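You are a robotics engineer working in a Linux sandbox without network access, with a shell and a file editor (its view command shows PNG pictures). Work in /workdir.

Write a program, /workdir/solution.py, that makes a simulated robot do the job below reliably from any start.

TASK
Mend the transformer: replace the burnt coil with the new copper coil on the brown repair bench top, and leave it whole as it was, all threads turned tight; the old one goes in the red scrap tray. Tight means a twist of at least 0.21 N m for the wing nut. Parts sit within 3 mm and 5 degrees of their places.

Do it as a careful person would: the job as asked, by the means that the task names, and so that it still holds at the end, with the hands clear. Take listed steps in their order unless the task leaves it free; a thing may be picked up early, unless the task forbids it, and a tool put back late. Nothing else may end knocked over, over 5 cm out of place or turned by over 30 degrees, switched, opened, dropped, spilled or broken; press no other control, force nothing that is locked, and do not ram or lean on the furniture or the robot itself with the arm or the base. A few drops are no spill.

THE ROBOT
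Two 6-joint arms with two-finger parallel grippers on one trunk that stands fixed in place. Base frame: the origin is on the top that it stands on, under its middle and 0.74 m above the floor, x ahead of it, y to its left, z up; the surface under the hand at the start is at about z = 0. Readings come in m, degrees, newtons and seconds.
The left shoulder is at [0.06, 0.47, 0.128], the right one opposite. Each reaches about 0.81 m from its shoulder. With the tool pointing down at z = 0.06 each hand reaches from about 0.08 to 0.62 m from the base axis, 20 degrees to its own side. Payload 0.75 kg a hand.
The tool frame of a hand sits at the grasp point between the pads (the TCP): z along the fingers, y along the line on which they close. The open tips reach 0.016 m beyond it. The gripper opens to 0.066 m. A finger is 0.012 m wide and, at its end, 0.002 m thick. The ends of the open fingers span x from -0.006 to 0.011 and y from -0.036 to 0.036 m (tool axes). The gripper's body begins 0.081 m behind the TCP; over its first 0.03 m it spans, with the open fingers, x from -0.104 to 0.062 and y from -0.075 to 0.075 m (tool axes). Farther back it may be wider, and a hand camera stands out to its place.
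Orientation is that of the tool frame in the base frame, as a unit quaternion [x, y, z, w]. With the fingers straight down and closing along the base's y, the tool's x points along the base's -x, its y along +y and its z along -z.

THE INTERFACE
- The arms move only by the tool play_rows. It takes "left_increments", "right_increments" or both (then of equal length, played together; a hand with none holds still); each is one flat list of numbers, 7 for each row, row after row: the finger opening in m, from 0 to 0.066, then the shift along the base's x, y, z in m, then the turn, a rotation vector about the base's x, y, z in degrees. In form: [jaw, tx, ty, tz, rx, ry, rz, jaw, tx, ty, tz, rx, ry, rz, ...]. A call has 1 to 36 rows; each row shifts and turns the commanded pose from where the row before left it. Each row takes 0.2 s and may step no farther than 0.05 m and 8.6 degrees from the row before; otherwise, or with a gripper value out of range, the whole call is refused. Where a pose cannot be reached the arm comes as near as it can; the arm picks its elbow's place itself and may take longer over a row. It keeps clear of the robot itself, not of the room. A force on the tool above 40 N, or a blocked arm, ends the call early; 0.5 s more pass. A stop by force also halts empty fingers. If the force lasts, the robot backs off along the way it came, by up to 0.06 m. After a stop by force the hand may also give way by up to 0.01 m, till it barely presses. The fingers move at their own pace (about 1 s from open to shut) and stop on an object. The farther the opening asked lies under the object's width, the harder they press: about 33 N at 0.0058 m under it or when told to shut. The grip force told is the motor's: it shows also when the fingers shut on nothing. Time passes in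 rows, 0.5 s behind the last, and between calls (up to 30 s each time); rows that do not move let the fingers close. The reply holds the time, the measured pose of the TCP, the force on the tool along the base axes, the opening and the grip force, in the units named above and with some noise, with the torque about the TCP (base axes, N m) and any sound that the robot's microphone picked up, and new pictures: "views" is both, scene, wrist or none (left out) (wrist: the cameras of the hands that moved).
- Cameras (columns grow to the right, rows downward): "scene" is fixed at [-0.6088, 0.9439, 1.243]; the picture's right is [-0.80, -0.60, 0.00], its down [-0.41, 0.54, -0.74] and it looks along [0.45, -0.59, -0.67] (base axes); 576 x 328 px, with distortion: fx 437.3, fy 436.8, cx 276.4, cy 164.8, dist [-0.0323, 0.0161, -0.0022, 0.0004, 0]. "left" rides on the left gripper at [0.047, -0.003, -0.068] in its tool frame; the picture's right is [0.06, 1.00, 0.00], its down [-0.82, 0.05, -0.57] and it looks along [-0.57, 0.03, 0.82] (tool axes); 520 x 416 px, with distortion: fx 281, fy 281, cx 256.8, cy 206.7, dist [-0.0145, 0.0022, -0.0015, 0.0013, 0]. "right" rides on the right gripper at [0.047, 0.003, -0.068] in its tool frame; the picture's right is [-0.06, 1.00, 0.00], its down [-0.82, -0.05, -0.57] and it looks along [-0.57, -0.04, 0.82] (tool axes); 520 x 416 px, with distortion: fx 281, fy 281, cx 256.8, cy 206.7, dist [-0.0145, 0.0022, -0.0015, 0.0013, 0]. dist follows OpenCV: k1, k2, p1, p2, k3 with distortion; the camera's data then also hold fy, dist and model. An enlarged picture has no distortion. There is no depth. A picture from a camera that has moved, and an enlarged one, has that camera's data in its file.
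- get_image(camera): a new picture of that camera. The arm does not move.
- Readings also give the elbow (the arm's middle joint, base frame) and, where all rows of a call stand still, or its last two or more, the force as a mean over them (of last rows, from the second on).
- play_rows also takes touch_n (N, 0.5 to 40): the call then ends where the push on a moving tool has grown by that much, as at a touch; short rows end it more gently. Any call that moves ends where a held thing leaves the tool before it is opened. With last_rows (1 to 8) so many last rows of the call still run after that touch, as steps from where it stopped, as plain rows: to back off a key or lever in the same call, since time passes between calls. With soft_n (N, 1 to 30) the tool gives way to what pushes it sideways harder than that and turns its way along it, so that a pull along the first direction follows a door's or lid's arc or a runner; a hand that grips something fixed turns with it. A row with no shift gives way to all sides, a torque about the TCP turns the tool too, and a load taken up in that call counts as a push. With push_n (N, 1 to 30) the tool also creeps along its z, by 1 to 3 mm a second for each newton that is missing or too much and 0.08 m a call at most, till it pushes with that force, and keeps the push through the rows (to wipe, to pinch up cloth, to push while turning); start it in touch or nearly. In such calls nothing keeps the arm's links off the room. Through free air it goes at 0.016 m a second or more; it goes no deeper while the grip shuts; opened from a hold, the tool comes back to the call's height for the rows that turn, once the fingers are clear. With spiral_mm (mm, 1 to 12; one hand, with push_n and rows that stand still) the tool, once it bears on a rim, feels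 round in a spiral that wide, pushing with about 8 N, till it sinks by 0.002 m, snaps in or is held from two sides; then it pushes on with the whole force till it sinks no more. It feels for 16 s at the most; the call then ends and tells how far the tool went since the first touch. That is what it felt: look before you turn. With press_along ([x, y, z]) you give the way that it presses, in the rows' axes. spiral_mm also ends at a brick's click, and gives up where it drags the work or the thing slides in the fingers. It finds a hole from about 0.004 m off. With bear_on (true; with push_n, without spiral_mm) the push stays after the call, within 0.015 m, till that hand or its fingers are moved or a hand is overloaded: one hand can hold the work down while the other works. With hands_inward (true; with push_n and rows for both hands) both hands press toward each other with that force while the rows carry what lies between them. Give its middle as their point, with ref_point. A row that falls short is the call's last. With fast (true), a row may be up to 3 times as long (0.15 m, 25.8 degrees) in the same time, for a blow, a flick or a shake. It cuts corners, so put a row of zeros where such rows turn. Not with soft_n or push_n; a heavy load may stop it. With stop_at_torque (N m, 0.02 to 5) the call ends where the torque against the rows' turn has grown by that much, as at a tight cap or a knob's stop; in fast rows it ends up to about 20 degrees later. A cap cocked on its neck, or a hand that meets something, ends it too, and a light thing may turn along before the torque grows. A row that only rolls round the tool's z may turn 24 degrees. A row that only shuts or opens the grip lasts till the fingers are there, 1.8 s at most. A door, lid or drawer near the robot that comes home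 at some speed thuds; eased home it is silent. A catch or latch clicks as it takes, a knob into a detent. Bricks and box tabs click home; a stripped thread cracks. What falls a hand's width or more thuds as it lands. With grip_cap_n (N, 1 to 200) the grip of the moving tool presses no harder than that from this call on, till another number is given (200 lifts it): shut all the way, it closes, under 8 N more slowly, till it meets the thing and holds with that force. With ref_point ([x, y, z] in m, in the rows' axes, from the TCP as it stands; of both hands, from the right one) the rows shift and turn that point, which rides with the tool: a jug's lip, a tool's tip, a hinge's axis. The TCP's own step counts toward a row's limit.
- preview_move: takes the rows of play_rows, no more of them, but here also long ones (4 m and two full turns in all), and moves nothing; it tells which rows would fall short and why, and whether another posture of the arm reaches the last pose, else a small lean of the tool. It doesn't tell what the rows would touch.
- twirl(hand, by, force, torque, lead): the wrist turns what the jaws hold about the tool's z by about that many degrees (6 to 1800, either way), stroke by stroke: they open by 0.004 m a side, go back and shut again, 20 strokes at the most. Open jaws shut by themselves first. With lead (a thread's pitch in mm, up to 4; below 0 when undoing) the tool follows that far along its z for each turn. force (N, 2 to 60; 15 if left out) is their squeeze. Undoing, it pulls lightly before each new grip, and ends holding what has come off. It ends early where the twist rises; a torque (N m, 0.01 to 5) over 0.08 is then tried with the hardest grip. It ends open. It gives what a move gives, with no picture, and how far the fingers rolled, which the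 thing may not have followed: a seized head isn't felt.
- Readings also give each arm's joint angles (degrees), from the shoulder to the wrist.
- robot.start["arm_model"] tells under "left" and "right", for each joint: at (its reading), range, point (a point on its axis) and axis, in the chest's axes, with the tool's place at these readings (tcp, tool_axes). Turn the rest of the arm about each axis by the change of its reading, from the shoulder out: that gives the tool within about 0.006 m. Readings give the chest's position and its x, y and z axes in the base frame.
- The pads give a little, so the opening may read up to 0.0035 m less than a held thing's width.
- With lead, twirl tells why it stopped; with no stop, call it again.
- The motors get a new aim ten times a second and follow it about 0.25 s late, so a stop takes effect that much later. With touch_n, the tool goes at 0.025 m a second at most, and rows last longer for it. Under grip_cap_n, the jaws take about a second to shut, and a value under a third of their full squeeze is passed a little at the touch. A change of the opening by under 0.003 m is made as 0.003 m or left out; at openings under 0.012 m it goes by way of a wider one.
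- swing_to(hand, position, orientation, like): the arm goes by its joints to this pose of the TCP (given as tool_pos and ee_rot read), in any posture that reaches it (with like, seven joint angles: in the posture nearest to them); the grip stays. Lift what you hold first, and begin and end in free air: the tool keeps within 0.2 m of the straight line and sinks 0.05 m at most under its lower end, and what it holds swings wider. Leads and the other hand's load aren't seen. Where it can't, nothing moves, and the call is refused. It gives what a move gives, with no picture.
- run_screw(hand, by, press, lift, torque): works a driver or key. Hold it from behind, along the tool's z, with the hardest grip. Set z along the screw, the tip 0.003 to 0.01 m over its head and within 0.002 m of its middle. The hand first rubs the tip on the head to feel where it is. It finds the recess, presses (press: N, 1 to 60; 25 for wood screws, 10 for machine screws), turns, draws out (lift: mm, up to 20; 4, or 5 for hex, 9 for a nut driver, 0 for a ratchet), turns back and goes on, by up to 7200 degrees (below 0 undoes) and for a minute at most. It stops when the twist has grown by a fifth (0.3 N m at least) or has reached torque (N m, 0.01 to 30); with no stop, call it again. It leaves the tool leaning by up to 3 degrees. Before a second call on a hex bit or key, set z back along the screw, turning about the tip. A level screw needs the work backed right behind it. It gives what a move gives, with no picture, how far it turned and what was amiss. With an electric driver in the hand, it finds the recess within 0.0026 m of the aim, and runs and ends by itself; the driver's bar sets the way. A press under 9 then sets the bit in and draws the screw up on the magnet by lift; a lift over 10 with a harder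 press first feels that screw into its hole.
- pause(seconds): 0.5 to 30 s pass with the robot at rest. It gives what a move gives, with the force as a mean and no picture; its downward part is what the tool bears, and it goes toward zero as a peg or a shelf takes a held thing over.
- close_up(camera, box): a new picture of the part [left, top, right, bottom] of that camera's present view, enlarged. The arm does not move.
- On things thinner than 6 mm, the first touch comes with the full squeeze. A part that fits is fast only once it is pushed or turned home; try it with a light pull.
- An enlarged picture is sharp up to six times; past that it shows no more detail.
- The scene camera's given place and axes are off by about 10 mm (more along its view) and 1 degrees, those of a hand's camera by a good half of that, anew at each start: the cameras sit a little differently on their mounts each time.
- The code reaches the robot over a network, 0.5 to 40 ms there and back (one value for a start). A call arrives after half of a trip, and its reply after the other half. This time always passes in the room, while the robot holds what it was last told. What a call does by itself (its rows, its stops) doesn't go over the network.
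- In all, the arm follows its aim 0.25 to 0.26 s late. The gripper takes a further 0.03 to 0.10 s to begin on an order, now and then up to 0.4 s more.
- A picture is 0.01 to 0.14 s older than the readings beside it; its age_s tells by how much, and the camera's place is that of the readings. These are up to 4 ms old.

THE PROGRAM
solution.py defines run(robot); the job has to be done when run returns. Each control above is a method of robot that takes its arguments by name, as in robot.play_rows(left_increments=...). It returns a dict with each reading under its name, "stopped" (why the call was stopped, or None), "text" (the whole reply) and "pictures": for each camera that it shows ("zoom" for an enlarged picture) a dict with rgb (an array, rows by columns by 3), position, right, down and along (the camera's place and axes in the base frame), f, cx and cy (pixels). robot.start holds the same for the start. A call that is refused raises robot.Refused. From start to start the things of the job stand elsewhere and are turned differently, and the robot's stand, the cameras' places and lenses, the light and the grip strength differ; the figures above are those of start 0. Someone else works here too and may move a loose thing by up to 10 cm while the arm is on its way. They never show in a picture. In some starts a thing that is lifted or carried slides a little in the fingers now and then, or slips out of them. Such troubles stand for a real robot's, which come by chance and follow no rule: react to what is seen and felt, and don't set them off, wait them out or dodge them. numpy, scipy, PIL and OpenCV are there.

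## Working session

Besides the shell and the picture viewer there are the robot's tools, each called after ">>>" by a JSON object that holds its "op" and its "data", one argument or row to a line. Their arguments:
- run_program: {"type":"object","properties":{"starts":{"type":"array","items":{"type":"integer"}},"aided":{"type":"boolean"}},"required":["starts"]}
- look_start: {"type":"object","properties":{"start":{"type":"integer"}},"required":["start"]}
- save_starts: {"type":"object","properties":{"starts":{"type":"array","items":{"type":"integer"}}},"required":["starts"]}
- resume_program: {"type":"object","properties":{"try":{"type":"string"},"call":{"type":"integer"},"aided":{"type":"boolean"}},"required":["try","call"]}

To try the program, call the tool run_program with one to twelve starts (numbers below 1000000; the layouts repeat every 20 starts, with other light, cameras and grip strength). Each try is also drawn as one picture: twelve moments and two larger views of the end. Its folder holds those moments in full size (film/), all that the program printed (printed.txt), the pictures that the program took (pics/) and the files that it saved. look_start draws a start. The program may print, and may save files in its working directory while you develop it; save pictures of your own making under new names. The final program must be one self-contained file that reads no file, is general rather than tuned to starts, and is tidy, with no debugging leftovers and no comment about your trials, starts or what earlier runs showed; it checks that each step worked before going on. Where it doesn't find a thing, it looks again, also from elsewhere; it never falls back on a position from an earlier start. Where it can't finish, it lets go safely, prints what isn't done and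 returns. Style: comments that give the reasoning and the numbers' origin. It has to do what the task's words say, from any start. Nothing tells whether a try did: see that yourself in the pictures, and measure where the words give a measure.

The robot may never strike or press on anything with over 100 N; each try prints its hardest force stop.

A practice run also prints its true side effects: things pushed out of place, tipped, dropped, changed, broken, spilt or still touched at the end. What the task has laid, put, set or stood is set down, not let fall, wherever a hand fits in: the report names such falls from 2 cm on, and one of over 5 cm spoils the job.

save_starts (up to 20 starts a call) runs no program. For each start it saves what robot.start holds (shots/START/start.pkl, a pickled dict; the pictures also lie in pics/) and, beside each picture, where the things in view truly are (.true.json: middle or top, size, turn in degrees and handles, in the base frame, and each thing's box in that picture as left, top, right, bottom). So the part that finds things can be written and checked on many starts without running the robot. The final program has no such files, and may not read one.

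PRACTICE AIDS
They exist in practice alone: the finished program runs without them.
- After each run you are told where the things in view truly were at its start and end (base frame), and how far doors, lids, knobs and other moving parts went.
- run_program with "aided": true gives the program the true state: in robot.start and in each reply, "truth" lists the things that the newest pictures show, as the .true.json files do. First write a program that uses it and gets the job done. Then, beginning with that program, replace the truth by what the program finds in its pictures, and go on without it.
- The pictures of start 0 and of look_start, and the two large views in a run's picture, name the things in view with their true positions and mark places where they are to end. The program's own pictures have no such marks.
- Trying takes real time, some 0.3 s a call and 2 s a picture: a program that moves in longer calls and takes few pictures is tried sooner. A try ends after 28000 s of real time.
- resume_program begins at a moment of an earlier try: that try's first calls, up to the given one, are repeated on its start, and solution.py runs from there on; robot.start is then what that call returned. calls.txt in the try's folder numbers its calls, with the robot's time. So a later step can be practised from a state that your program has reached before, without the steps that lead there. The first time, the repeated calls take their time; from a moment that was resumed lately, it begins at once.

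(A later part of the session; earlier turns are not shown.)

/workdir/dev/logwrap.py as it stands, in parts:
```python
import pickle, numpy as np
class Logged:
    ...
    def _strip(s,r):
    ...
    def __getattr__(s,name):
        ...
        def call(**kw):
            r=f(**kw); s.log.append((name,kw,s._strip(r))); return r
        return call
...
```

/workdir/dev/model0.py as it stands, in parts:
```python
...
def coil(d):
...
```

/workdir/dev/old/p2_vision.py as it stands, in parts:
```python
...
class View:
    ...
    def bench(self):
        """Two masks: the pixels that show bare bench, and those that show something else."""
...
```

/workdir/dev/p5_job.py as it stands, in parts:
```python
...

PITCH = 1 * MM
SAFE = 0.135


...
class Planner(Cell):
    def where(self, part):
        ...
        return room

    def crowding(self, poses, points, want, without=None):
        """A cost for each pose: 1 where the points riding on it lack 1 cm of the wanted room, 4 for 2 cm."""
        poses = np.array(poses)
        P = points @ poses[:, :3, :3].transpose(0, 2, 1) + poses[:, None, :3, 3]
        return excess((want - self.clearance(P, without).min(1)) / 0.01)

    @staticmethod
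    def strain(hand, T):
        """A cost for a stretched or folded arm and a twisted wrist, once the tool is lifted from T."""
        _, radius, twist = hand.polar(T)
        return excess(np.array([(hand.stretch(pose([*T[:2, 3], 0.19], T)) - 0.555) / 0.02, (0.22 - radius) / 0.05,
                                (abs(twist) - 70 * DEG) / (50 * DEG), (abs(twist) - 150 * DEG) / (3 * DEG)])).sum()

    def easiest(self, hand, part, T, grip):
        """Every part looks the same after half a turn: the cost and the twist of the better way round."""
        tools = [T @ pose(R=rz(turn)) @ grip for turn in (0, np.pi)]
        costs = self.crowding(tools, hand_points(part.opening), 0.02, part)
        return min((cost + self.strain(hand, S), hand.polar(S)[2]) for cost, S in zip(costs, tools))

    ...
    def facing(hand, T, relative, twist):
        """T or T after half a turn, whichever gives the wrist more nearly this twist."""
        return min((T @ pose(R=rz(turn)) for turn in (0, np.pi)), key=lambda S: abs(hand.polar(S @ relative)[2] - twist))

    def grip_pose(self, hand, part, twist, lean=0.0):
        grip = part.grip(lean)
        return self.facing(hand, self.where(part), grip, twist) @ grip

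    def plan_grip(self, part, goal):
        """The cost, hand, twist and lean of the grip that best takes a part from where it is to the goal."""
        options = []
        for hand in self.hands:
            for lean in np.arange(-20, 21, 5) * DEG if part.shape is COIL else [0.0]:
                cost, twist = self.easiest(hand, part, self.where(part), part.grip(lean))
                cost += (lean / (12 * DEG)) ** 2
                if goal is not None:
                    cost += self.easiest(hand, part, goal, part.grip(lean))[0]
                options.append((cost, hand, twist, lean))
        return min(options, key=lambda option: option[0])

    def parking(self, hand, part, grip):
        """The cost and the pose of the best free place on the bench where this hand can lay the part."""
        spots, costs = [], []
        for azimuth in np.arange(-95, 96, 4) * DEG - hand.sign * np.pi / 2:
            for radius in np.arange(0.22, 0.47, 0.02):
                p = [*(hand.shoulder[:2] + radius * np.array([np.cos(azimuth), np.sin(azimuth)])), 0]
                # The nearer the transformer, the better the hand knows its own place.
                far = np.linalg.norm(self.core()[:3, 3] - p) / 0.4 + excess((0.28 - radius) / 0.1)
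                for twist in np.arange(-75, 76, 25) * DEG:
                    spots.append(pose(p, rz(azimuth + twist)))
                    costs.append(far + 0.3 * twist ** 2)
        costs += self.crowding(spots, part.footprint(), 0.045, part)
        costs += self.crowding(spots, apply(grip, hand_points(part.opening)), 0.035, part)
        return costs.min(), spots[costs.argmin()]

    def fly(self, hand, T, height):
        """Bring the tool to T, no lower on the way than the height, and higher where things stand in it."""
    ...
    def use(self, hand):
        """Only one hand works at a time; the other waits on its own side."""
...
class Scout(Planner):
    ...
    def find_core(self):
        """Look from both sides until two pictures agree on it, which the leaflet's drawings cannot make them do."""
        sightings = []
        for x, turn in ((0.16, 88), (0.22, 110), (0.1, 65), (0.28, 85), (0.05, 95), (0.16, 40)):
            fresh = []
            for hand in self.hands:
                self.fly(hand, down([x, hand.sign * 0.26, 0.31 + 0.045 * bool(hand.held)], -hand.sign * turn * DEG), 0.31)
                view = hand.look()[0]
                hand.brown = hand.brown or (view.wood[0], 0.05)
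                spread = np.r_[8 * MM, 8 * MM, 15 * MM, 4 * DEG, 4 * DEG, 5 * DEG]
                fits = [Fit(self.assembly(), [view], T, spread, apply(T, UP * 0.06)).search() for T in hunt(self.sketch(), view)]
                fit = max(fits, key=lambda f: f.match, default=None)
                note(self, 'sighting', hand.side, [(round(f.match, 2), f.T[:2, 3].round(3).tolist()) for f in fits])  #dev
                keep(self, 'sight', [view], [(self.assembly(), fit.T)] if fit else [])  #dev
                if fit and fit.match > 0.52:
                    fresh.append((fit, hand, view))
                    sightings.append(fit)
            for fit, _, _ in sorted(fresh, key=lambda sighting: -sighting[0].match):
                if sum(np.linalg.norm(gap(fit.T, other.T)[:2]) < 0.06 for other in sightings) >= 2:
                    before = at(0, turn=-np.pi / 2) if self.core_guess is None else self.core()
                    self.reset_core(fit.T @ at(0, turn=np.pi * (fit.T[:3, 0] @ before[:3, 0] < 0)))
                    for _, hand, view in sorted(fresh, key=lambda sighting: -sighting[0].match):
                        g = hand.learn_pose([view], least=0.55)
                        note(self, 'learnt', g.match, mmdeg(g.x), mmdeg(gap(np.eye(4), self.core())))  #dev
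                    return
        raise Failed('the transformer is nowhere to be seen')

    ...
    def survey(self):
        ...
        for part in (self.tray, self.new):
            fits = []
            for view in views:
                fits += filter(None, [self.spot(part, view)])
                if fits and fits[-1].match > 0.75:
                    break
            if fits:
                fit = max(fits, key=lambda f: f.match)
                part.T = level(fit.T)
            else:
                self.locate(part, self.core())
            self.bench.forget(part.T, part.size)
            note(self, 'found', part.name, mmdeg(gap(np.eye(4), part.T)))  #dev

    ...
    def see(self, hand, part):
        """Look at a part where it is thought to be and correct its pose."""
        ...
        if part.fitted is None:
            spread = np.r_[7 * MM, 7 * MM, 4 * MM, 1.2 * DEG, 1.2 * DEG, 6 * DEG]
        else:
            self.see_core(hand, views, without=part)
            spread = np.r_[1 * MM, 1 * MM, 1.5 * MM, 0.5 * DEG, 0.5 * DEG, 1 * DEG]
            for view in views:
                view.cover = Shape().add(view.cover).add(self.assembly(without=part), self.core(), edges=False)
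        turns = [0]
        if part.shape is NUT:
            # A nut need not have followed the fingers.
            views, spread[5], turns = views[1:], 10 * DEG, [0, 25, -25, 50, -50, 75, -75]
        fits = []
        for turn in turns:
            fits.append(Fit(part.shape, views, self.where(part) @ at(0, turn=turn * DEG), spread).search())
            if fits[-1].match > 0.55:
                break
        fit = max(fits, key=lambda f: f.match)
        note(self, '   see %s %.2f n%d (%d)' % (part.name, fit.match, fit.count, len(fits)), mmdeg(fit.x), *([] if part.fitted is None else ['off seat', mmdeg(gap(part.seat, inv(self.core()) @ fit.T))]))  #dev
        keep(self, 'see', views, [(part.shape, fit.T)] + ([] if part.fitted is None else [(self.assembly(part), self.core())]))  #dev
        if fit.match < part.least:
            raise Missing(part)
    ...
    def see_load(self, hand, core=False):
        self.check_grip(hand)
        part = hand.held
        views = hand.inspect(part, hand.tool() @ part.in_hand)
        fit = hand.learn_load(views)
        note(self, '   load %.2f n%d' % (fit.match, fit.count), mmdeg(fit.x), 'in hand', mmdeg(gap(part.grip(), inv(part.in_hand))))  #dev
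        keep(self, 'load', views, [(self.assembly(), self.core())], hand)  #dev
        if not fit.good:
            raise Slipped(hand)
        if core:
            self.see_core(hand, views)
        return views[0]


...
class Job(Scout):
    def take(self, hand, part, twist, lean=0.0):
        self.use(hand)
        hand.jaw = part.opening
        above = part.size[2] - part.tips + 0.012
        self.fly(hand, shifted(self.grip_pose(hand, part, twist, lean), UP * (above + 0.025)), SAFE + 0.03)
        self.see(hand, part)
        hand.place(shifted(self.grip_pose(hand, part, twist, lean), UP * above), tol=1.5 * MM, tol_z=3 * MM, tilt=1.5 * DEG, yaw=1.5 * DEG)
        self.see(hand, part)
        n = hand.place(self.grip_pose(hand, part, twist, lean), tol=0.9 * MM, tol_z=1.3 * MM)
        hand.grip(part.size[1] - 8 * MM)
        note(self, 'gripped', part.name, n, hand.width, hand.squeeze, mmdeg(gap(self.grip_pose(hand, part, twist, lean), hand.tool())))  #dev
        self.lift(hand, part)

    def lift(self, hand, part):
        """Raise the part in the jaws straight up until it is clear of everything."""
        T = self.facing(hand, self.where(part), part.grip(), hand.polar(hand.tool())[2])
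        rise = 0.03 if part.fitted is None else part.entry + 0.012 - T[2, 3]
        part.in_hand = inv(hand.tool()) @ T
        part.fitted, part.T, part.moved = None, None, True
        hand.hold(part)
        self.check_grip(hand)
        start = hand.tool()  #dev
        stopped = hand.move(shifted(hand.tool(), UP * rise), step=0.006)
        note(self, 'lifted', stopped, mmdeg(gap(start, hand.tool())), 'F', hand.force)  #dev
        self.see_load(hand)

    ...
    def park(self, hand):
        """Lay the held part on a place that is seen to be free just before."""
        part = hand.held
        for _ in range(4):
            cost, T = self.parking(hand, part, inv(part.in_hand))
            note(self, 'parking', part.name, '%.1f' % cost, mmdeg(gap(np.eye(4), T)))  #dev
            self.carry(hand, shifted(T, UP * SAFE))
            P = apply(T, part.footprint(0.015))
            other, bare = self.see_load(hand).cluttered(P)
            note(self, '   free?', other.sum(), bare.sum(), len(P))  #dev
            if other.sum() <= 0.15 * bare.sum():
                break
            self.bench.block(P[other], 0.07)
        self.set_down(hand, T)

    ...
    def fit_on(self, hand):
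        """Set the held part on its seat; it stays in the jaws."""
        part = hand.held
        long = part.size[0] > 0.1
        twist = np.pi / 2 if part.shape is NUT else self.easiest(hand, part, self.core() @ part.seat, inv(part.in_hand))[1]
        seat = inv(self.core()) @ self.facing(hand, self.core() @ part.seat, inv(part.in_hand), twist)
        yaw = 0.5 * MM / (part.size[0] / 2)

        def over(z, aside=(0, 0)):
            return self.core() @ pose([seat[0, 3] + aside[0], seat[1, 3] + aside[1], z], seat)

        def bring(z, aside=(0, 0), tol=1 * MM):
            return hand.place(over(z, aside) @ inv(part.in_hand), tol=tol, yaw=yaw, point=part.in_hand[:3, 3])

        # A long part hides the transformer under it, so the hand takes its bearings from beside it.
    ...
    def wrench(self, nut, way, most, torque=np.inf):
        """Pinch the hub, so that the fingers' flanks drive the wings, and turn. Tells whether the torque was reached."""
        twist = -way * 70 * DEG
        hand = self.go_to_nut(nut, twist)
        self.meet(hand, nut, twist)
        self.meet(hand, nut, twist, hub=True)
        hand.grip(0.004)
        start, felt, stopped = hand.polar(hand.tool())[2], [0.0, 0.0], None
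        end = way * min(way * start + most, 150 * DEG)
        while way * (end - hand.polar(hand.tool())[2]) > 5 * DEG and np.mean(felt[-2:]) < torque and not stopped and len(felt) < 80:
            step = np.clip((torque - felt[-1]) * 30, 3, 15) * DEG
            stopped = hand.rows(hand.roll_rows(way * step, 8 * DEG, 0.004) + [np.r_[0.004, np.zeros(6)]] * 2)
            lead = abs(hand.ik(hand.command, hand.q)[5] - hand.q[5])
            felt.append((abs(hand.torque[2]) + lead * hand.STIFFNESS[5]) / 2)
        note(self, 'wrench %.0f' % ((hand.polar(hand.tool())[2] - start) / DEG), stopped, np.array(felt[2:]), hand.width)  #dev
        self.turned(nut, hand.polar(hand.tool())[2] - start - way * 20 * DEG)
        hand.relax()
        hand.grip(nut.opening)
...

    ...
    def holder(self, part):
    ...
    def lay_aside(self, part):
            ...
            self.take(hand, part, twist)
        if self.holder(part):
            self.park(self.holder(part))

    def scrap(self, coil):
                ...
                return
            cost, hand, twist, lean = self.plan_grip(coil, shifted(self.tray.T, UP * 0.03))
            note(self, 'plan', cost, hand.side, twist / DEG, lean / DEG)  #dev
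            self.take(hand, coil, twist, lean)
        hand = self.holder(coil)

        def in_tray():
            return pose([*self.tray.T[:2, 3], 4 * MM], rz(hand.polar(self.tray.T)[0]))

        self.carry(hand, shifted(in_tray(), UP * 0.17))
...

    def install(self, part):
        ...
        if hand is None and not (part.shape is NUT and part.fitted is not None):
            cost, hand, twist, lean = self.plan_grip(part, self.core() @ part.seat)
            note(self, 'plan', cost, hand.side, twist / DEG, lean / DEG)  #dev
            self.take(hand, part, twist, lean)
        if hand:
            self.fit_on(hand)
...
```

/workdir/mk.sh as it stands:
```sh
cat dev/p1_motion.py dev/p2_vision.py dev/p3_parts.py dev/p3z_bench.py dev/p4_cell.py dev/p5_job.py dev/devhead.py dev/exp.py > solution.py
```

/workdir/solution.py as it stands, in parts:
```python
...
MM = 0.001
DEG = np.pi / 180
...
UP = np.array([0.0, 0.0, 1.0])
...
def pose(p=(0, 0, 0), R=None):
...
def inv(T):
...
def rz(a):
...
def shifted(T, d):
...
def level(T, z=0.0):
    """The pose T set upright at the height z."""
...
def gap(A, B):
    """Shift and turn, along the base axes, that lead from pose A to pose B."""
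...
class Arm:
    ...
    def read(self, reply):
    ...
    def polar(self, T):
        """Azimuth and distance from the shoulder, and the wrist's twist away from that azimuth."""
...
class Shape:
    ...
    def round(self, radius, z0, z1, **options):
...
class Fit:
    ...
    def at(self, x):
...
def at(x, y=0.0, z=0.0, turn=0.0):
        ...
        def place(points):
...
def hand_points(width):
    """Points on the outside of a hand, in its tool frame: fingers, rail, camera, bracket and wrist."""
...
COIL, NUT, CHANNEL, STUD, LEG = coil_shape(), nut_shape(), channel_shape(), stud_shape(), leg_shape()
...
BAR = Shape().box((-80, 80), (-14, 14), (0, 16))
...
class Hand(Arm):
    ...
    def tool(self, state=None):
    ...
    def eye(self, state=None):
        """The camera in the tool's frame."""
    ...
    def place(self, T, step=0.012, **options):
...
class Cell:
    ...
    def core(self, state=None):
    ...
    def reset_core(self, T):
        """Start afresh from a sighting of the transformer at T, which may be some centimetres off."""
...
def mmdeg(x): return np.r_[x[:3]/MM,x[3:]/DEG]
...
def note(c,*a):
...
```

View /tmp/m.png

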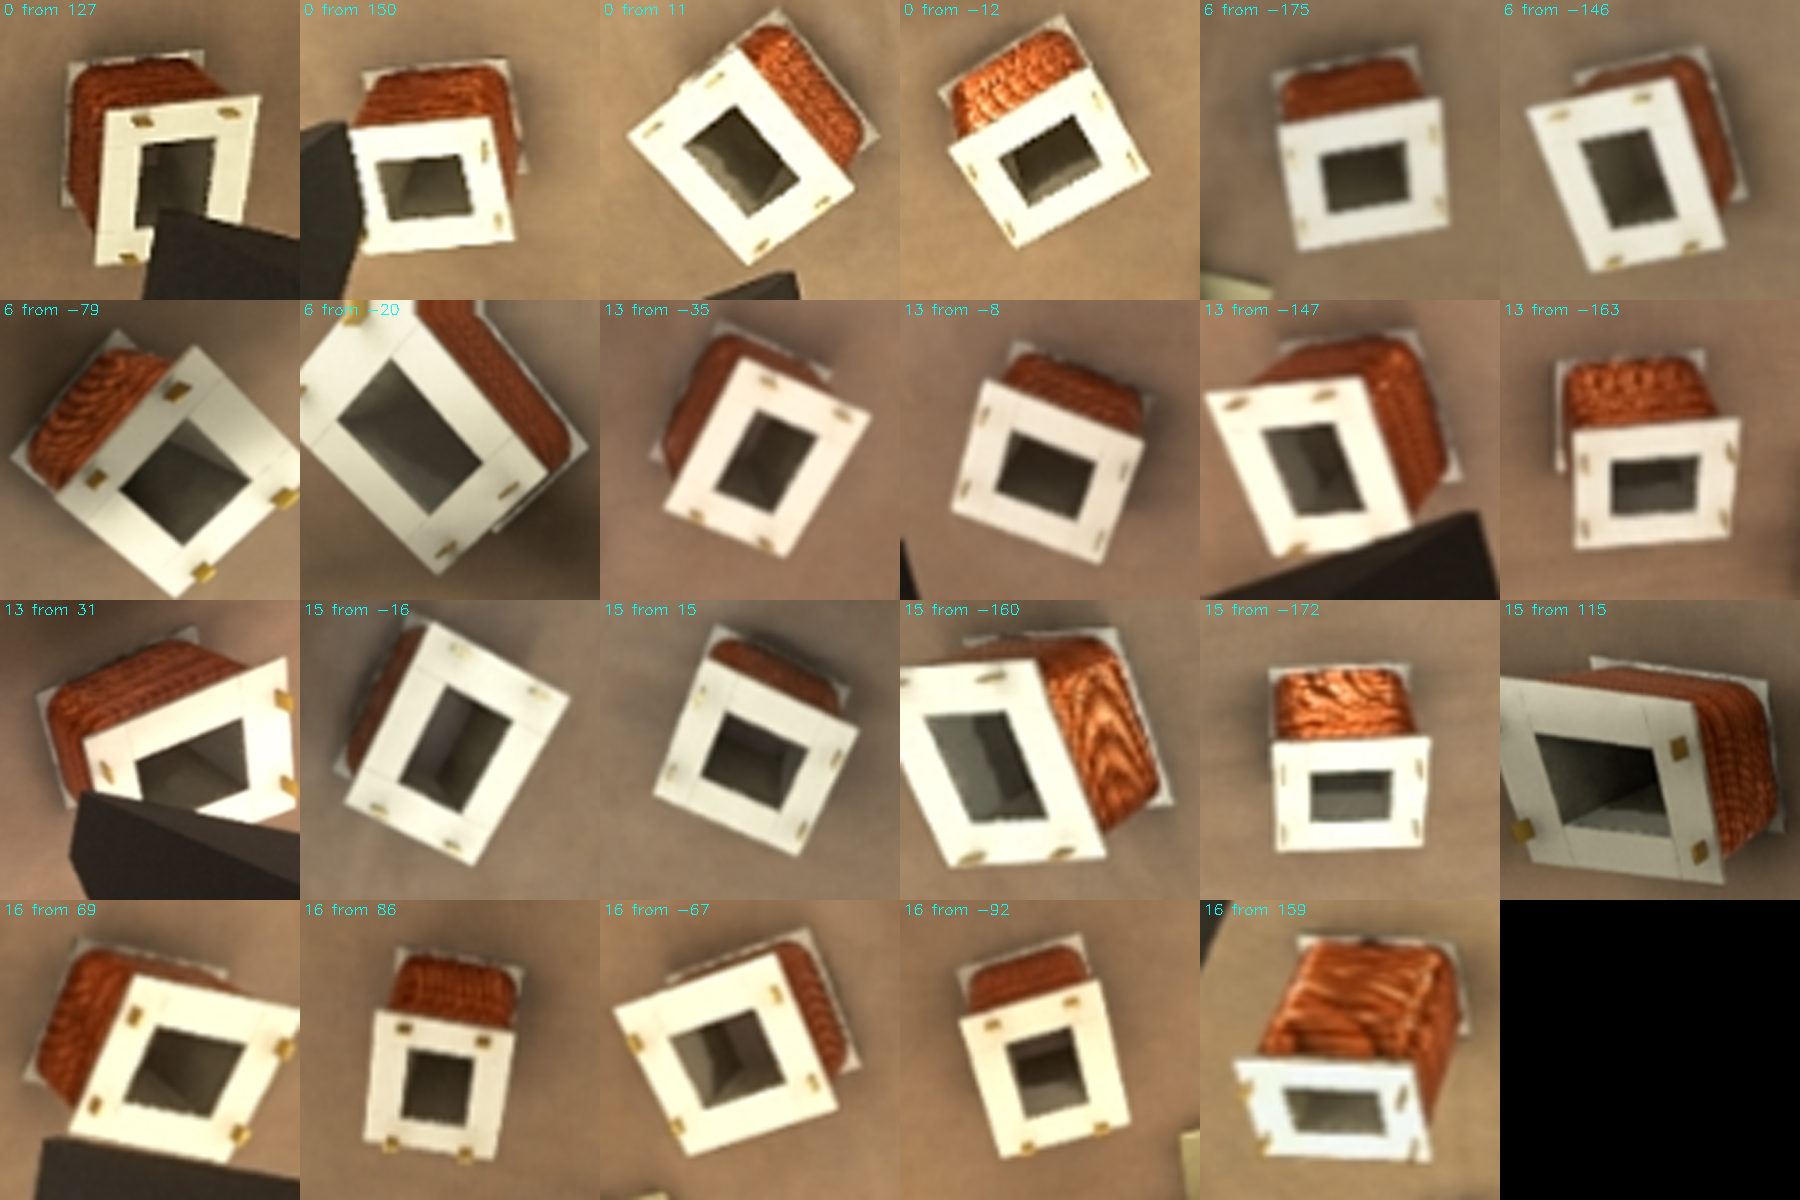

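```bash
cd /workdir && python3 - <<'EOF'
s=open('dev/p5_job.py').read()
a=s.index("    def easiest(self"); b=s.index("    @staticmethod\n    def facing")
s=s[:a]+'''    def effort(self, hand, part, T):
        """The cost of having the tool at T to take or to leave the part."""
        return self.crowding([T], hand_points(part.opening), 0.02, part)[0] + self.strain(hand, T)

    def best_way(self, hand, part, T, grip):
        """The cost and the pose of the part at T or at T after half a turn, whichever is better with this grip."""
        # Every part looks the same both ways round; still, one that was in before had better go back as it was.
        penalty = 8.0 if part.shape in (BAR, CHANNEL) else 0.0
        ways = [(self.effort(hand, part, S @ grip) + extra, S) for S, extra in ((T, 0.0), (T @ HALF_TURN, penalty))]
        return min(ways, key=lambda way: way[0])

'''+s[b:]
s=s.replace('''        return min((T @ pose(R=rz(turn)) for turn in (0, np.pi)), key=lambda S: abs(hand.polar(S @ relative)[2] - twist))
''','''        return min(T, T @ HALF_TURN, key=lambda S: abs(hand.polar(S @ relative)[2] - twist))
''')
a=s.index("    def plan_grip(self"); b=s.index("    def parking(self")
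s=s[:a]+'''    def plan_grip(self, part, goal=None):
        """The cost, the hand and the grip that best take a part to the goal, or else to a place on the bench."""
        options = []
        for hand in self.hands:
            parking = self.parking(hand, part, part.grip())[0] if goal is None else 0.0
            for lean in np.arange(-20, 21, 5) * DEG if part.shape is COIL else [0.0]:
                for grip in (part.grip(lean), HALF_TURN @ part.grip(lean)):
                    cost = self.effort(hand, part, self.where(part) @ grip) + (lean / (12 * DEG)) ** 2
                    cost += parking if goal is None else self.best_way(hand, part, goal, grip)[0]
                    options.append((cost, hand, grip))
        best = min(options, key=lambda option: option[0])  #dev
        note(self, 'plan', part.name, '%.1f' % best[0], best[1].side, 'twist %.0f lean %.0f' % (best[1].polar(self.where(part) @ best[2])[2] / DEG, np.arcsin(best[2][2, 0]) / DEG), [round(float(min(o[0] for o in options if o[1] is h)), 1) for h in self.hands])  #dev
        return min(options, key=lambda option: option[0])

'''+s[b:]
s=s.replace('''    def grip_pose(self, hand, part, twist, lean=0.0):
        grip = part.grip(lean)
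        return self.facing(hand, self.where(part), grip, twist) @ grip
''','''    def grip_pose(self, hand, nut, twist):
        return self.facing(hand, self.where(nut), nut.grip(), twist) @ nut.grip()
''')
s=s.replace('''                    spots.append(pose(p, rz(azimuth + twist)))
''','''                    spots.append(pose(p, rz(azimuth + twist + np.pi * (grip[1, 1] < 0))))
''')
a=s.index("    def take(self"); b=s.index("        rise = 0.03 if")
s=s[:a]+'''    def take(self, hand, part, grip):
        self.use(hand)
        hand.jaw = part.opening
        above = part.size[2] - part.tips + 0.012
        self.fly(hand, shifted(self.where(part) @ grip, UP * (above + 0.025)), SAFE + 0.03)
        self.see(hand, part)
        hand.place(shifted(self.where(part) @ grip, UP * above), tol=1.5 * MM, tol_z=3 * MM, tilt=1.5 * DEG, yaw=1.5 * DEG)
        self.see(hand, part)
        n = hand.place(self.where(part) @ grip, tol=0.9 * MM, tol_z=1.3 * MM)
        hand.grip(part.size[1] - 8 * MM)
        note(self, 'gripped', part.name, n, hand.width, hand.squeeze, mmdeg(gap(self.where(part) @ grip, hand.tool())))  #dev
        self.lift(hand, part)

    def lift(self, hand, part):
        """Raise the part in the jaws straight up until it is clear of everything."""
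        T = self.where(part)
'''+s[b:]
s=s.replace('''        twist = np.pi / 2 if part.shape is NUT else self.easiest(hand, part, self.core() @ part.seat, inv(part.in_hand))[1]
        seat = inv(self.core()) @ self.facing(hand, self.core() @ part.seat, inv(part.in_hand), twist)
''','''        if part.shape is NUT:
            seat = inv(self.core()) @ self.facing(hand, self.core() @ part.seat, inv(part.in_hand), np.pi / 2)
        else:
            seat = inv(self.core()) @ self.best_way(hand, part, self.core() @ part.seat, inv(part.in_hand))[1]
''')
a=s.index("            options = []\n            for hand in self.hands:\n                cost, twist"); b=s.index("        if self.holder(part):\n            self.park")
s=s[:a]+'''            _, hand, grip = self.plan_grip(part)
            self.take(hand, part, grip)
'''+s[b:]
s=s.replace('''            cost, hand, twist, lean = self.plan_grip(coil, shifted(self.tray.T, UP * 0.03))
            note(self, 'plan', cost, hand.side, twist / DEG, lean / DEG)  #dev
            self.take(hand, coil, twist, lean)
''','''            _, hand, grip = self.plan_grip(coil, shifted(self.tray.T, UP * 0.03))
            self.take(hand, coil, grip)
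''')
s=s.replace('''            return pose([*self.tray.T[:2, 3], 4 * MM], rz(hand.polar(self.tray.T)[0]))
''','''            T = pose([*self.tray.T[:2, 3], 4 * MM], rz(hand.polar(self.tray.T)[0]))
            return self.facing(hand, T, inv(coil.in_hand), 0.0)
''')
s=s.replace('''            cost, hand, twist, lean = self.plan_grip(part, self.core() @ part.seat)
            note(self, 'plan', cost, hand.side, twist / DEG, lean / DEG)  #dev
            self.take(hand, part, twist, lean)
''','''            _, hand, grip = self.plan_grip(part, self.core() @ part.seat)
            self.take(hand, part, grip)
''')
s=s.replace('''                    part.T = level(fit.T)
                    note(self, 'LOCATED''','''                    part.T = level(fit.T if fit.T[:3, 0] @ near[:3, 0] > 0 else fit.T @ HALF_TURN)
                    note(self, 'LOCATED''')
s=s.replace('''self.reset_core(fit.T @ at(0, turn=np.pi * (fit.T[:3, 0] @ before[:3, 0] < 0)))''','''self.reset_core(fit.T if fit.T[:3, 0] @ before[:3, 0] > 0 else fit.T @ HALF_TURN)''')
s=s.replace("step = np.clip((torque - felt[-1]) * 30, 3, 15) * DEG","step = (15 if way > 0 else np.clip((torque - felt[-1]) * 25, 3, 6)) * DEG")
s=s.replace("""PITCH = 1 * MM
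""","""PITCH = 1 * MM
HALF_TURN = at(0, turn=np.pi)
""")
s=s.replace("'in hand', mmdeg(gap(part.grip(), inv(part.in_hand)))","'in hand', mmdeg(gap(part.grip(), (HALF_TURN if part.in_hand[1, 1] < 0 else np.eye(4)) @ inv(part.in_hand)))")
s=s.replace("""        note(self, 'parking', part.name""","""        note(self, 'parking', part.name""")
open('dev/p5_job.py','w').write(s)
s=open('dev/logwrap.py').read()
s=s.replace("r=f(**kw); s.log.append((name,kw,s._strip(r))); return r","t=time.time(); r=f(**kw); s.log.append((name,kw,dict(s._strip(r),wall=(t,time.time(),time.process_time())))); return r").replace("import pickle,","import time, pickle,")
open('dev/logwrap.py','w').write(s)
EOF
sh mk.sh; python3 -c "import runpy; runpy.run_path('solution.py')"; grep -n "easiest" solution.py
```

```text
(no output)
```

>>> {"op": "run_program", "data": {
  "starts": [2,4,5,10,12,18]
}}

```text
start 2: the program ran to its end; ended at 1204 s after 789 calls; force stops 0; side effects: none; picture: runs/033_start2/film.png
truly, at the start (base frame, m): copper coil middle [0.155, 0.015, 0.056], turned -90.0 degrees; copper coil middle [0.077, -0.316, 0.03], turned -47.0 degrees; copper coil middle [0.155, -0.095, 0.056], turned -90.0 degrees; laminated bar middle [0.155, -0.04, 0.088], turned -90.0 degrees; clamp channel middle [0.155, -0.04, 0.093], turned -90.0 degrees; wing nut middle [0.155, 0.046, 0.107], turned -90.0 degrees; wing nut middle [0.155, -0.126, 0.107], turned -90.0 degrees; burnt coil middle [0.155, -0.04, 0.056], turned -90.0 degrees; red scrap tray top [0.185, 0.235, 0.004], turned -90.0 degrees; leaflet middle [0.4, -0.2, 0.133], turned -76.0 degrees; transformer core middle [0.155, -0.04, 0.057], turned -90.0 degrees; red scrap tray middle [0.185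, 0.235, 0.015], turned -90.0 degrees
truly, at the end (base frame, m): copper coil middle [0.155, 0.015, 0.056], turned -90.0 degrees; copper coil middle [0.155, -0.04, 0.056], turned -90.0 degrees; copper coil middle [0.155, -0.095, 0.056], turned -90.0 degrees; laminated bar middle [0.155, -0.039, 0.088], turned -90.0 degrees; clamp channel middle [0.155, -0.04, 0.093], turned -90.0 degrees; wing nut middle [0.155, 0.046, 0.107], turned -136.0 degrees; wing nut middle [0.155, -0.126, 0.107], turned 62.0 degrees; burnt coil middle [0.188, 0.236, 0.034], turned -61.0 degrees; red scrap tray top [0.185, 0.235, 0.004], turned -90.0 degrees; red scrap tray middle [0.185, 0.235, 0.015], turned -90.0 degrees; leaflet middle [0.4, -0.2, 0.133], turned -76.0 degrees; transformer core middle [0.155, -0.04, 0.057], turned -90.0 degrees; yellow wound tooth middle [-0.115, -0.3, 0.034], turned -84.0 degrees
done 16

start 4: the program ran to its end; ended at 1202 s after 790 calls; force stops 0; side effects: none; picture: runs/033_start4/film.png
truly, at the start (base frame, m): copper coil middle [0.105, -0.035, 0.056], turned -90.0 degrees; copper coil middle [0.122, -0.266, 0.03], turned 55.0 degrees; copper coil middle [0.105, -0.145, 0.056], turned -90.0 degrees; clamp channel middle [0.105, -0.09, 0.093], turned -90.0 degrees; wing nut middle [0.105, -0.004, 0.107], turned -90.0 degrees; wing nut middle [0.105, -0.176, 0.107], turned -90.0 degrees; burnt coil middle [0.105, -0.09, 0.056], turned -90.0 degrees; red scrap tray top [0.135, 0.185, 0.004], turned -90.0 degrees; leaflet middle [0.305, -0.274, 0.133], turned -100.0 degrees; transformer core middle [0.105, -0.09, 0.057], turned -90.0 degrees
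truly, at the end (base frame, m): copper coil middle [0.105, -0.035, 0.056], turned -90.0 degrees; copper coil middle [0.105, -0.09, 0.056], turned 90.0 degrees; copper coil middle [0.105, -0.145, 0.056], turned -90.0 degrees; clamp channel middle [0.105, -0.091, 0.093], turned -90.0 degrees; wing nut middle [0.105, -0.004, 0.107], turned 37.0 degrees; wing nut middle [0.105, -0.176, 0.107], turned 51.0 degrees; burnt coil middle [0.136, 0.183, 0.034], turned -75.0 degrees; red scrap tray top [0.135, 0.185, 0.004], turned -90.0 degrees; leaflet middle [0.305, -0.274, 0.133], turned -100.0 degrees; red scrap tray middle [0.135, 0.185, 0.015], turned -90.0 degrees; transformer core middle [0.105, -0.09, 0.057], turned -90.0 degrees; yellow wound tooth middle [-0.165, -0.35, 0.034], turned -84.0 degrees
done 16

start 5: the program ran to its end; ended at 1196 s after 765 calls; force stops 0; side effects: none; picture: runs/033_start5/film.png
truly, at the start (base frame, m): copper coil middle [0.205, 0.065, 0.056], turned -90.0 degrees; copper coil middle [0.317, -0.06, 0.03], turned -166.0 degrees; copper coil middle [0.205, -0.045, 0.056], turned -90.0 degrees; laminated bar middle [0.205, 0.01, 0.088], turned -90.0 degrees; clamp channel middle [0.205, 0.01, 0.093], turned -90.0 degrees; wing nut middle [0.205, 0.096, 0.107], turned -90.0 degrees; wing nut middle [0.205, -0.076, 0.107], turned -90.0 degrees; burnt coil middle [0.205, 0.01, 0.056], turned -90.0 degrees; red scrap tray top [0.235, 0.285, 0.004], turned -90.0 degrees; transformer core middle [0.205, 0.01, 0.057], turned -90.0 degrees; leaflet middle [0.482, -0.03, 0.133], turned -83.0 degrees; red scrap tray middle [0.235, 0.285, 0.015], turned -90.0 degrees
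truly, at the end (base frame, m): copper coil middle [0.205, 0.065, 0.056], turned -90.0 degrees; copper coil middle [0.205, 0.01, 0.056], turned 90.0 degrees; copper coil middle [0.205, -0.045, 0.056], turned -90.0 degrees; laminated bar middle [0.204, 0.011, 0.088], turned -90.0 degrees; clamp channel middle [0.204, 0.011, 0.093], turned -90.0 degrees; wing nut middle [0.205, 0.096, 0.107], turned -165.0 degrees; wing nut middle [0.205, -0.076, 0.107], turned 60.0 degrees; burnt coil middle [0.232, 0.288, 0.034], turned -48.0 degrees; red scrap tray middle [0.235, 0.285, 0.015], turned -90.0 degrees; yellow wound tooth middle [-0.065, -0.25, 0.034], turned -84.0 degrees; transformer core middle [0.205, 0.01, 0.057], turned -90.0 degrees; leaflet middle [0.482, -0.03, 0.133], turned -83.0 degrees
done 16

start 10: the program ran to its end; ended at 1198 s after 780 calls; force stops 0; side effects: none; picture: runs/033_start10/film.png
truly, at the start (base frame, m): copper coil middle [0.155, 0.015, 0.056], turned -90.0 degrees; copper coil middle [0.048, -0.107, 0.03], turned 100.0 degrees; copper coil middle [0.155, -0.095, 0.056], turned -90.0 degrees; clamp channel middle [0.155, -0.04, 0.093], turned -90.0 degrees; wing nut middle [0.155, 0.046, 0.107], turned -90.0 degrees; wing nut middle [0.155, -0.126, 0.107], turned -90.0 degrees; burnt coil middle [0.155, -0.04, 0.056], turned -90.0 degrees; red scrap tray top [0.185, 0.235, 0.004], turned -90.0 degrees; leaflet middle [0.336, -0.143, 0.133], turned -94.0 degrees; red scrap tray middle [0.185, 0.235, 0.015], turned -90.0 degrees; transformer core middle [0.155, -0.04, 0.057], turned -90.0 degrees
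truly, at the end (base frame, m): copper coil middle [0.155, 0.015, 0.056], turned -90.0 degrees; copper coil middle [0.155, -0.04, 0.056], turned 90.0 degrees; copper coil middle [0.155, -0.095, 0.056], turned -90.0 degrees; clamp channel middle [0.156, -0.04, 0.093], turned -90.0 degrees; wing nut middle [0.155, 0.046, 0.107], turned -140.0 degrees; wing nut middle [0.155, -0.126, 0.107], turned 51.0 degrees; burnt coil middle [0.185, 0.237, 0.034], turned -61.0 degrees; red scrap tray middle [0.185, 0.235, 0.015], turned -90.0 degrees; leaflet middle [0.336, -0.143, 0.133], turned -94.0 degrees; transformer core middle [0.155, -0.04, 0.057], turned -90.0 degrees; yellow wound tooth middle [-0.115, -0.3, 0.034], turned -84.0 degrees
done 16

start 12: the program ran to its end; ended at 1233 s after 802 calls; force stops 0; side effects: none; picture: runs/033_start12/film.png
truly, at the start (base frame, m): copper coil middle [0.255, 0.115, 0.056], turned -90.0 degrees; copper coil middle [0.018, -0.11, 0.03], turned 168.0 degrees; copper coil middle [0.255, 0.005, 0.056], turned -90.0 degrees; clamp channel middle [0.255, 0.06, 0.093], turned -90.0 degrees; wing nut middle [0.255, -0.026, 0.107], turned -90.0 degrees; burnt coil middle [0.255, 0.06, 0.056], turned -90.0 degrees; red scrap tray top [0.285, 0.335, 0.004], turned -90.0 degrees; red scrap tray middle [0.285, 0.335, 0.015], turned -90.0 degrees; leaflet middle [0.484, 0.09, 0.133], turned -86.0 degrees; transformer core middle [0.255, 0.06, 0.057], turned -90.0 degrees
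truly, at the end (base frame, m): copper coil middle [0.255, 0.115, 0.056], turned -90.0 degrees; copper coil middle [0.255, 0.06, 0.056], turned 90.0 degrees; copper coil middle [0.255, 0.005, 0.056], turned -90.0 degrees; clamp channel middle [0.255, 0.06, 0.093], turned -90.0 degrees; wing nut middle [0.255, 0.146, 0.107], turned -144.0 degrees; wing nut middle [0.255, -0.026, 0.107], turned 32.0 degrees; burnt coil middle [0.282, 0.34, 0.034], turned -29.0 degrees; red scrap tray top [0.285, 0.335, 0.004], turned -90.0 degrees; yellow wound tooth middle [-0.015, -0.2, 0.034], turned -84.0 degrees; red scrap tray middle [0.285, 0.335, 0.015], turned -90.0 degrees; transformer core middle [0.255, 0.06, 0.057], turned -90.0 degrees; leaflet middle [0.484, 0.09, 0.133], turned -86.0 degrees
done 16

start 18: the program ran to its end; ended at 1069 s after 481 calls; force stops 0; side effects: none; picture: runs/033_start18/film.png
truly, at the start (base frame, m): copper coil middle [0.205, -0.035, 0.056], turned -90.0 degrees; copper coil middle [-0.026, -0.24, 0.03], turned 18.0 degrees; copper coil middle [0.205, -0.145, 0.056], turned -90.0 degrees; laminated bar middle [0.205, -0.09, 0.088], turned -90.0 degrees; clamp channel middle [0.205, -0.09, 0.093], turned -90.0 degrees; wing nut middle [0.205, -0.004, 0.107], turned -90.0 degrees; wing nut middle [0.205, -0.176, 0.107], turned -90.0 degrees; burnt coil middle [0.205, -0.09, 0.056], turned -90.0 degrees; red scrap tray top [0.235, 0.185, 0.004], turned -90.0 degrees; transformer core middle [0.205, -0.09, 0.057], turned -90.0 degrees; leaflet middle [0.468, -0.118, 0.133], turned -96.0 degrees; red scrap tray middle [0.235, 0.185, 0.015], turned -90.0 degrees
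truly, at the end (base frame, m): copper coil middle [0.205, -0.035, 0.056], turned -90.0 degrees; copper coil middle [-0.026, -0.24, 0.03], turned 18.0 degrees; copper coil middle [0.205, -0.145, 0.056], turned -90.0 degrees; laminated bar middle [0.324, -0.417, 0.008], turned 158.0 degrees; clamp channel middle [0.315, -0.456, 0.006], turned 156.0 degrees; wing nut middle [0.217, -0.298, 0.009], turned -43.0 degrees; wing nut middle [0.073, -0.156, 0.009], turned -4.0 degrees; burnt coil middle [0.205, -0.09, 0.056], turned -90.0 degrees; red scrap tray top [0.235, 0.185, 0.004], turned -90.0 degrees; yellow wound tooth middle [-0.065, -0.35, 0.034], turned -84.0 degrees; transformer core middle [0.205, -0.09, 0.057], turned -90.0 degrees; leaflet middle [0.468, -0.118, 0.133], turned -96.0 degrees
step 6 Failed('the burnt coil is nowhere to be seen')
```

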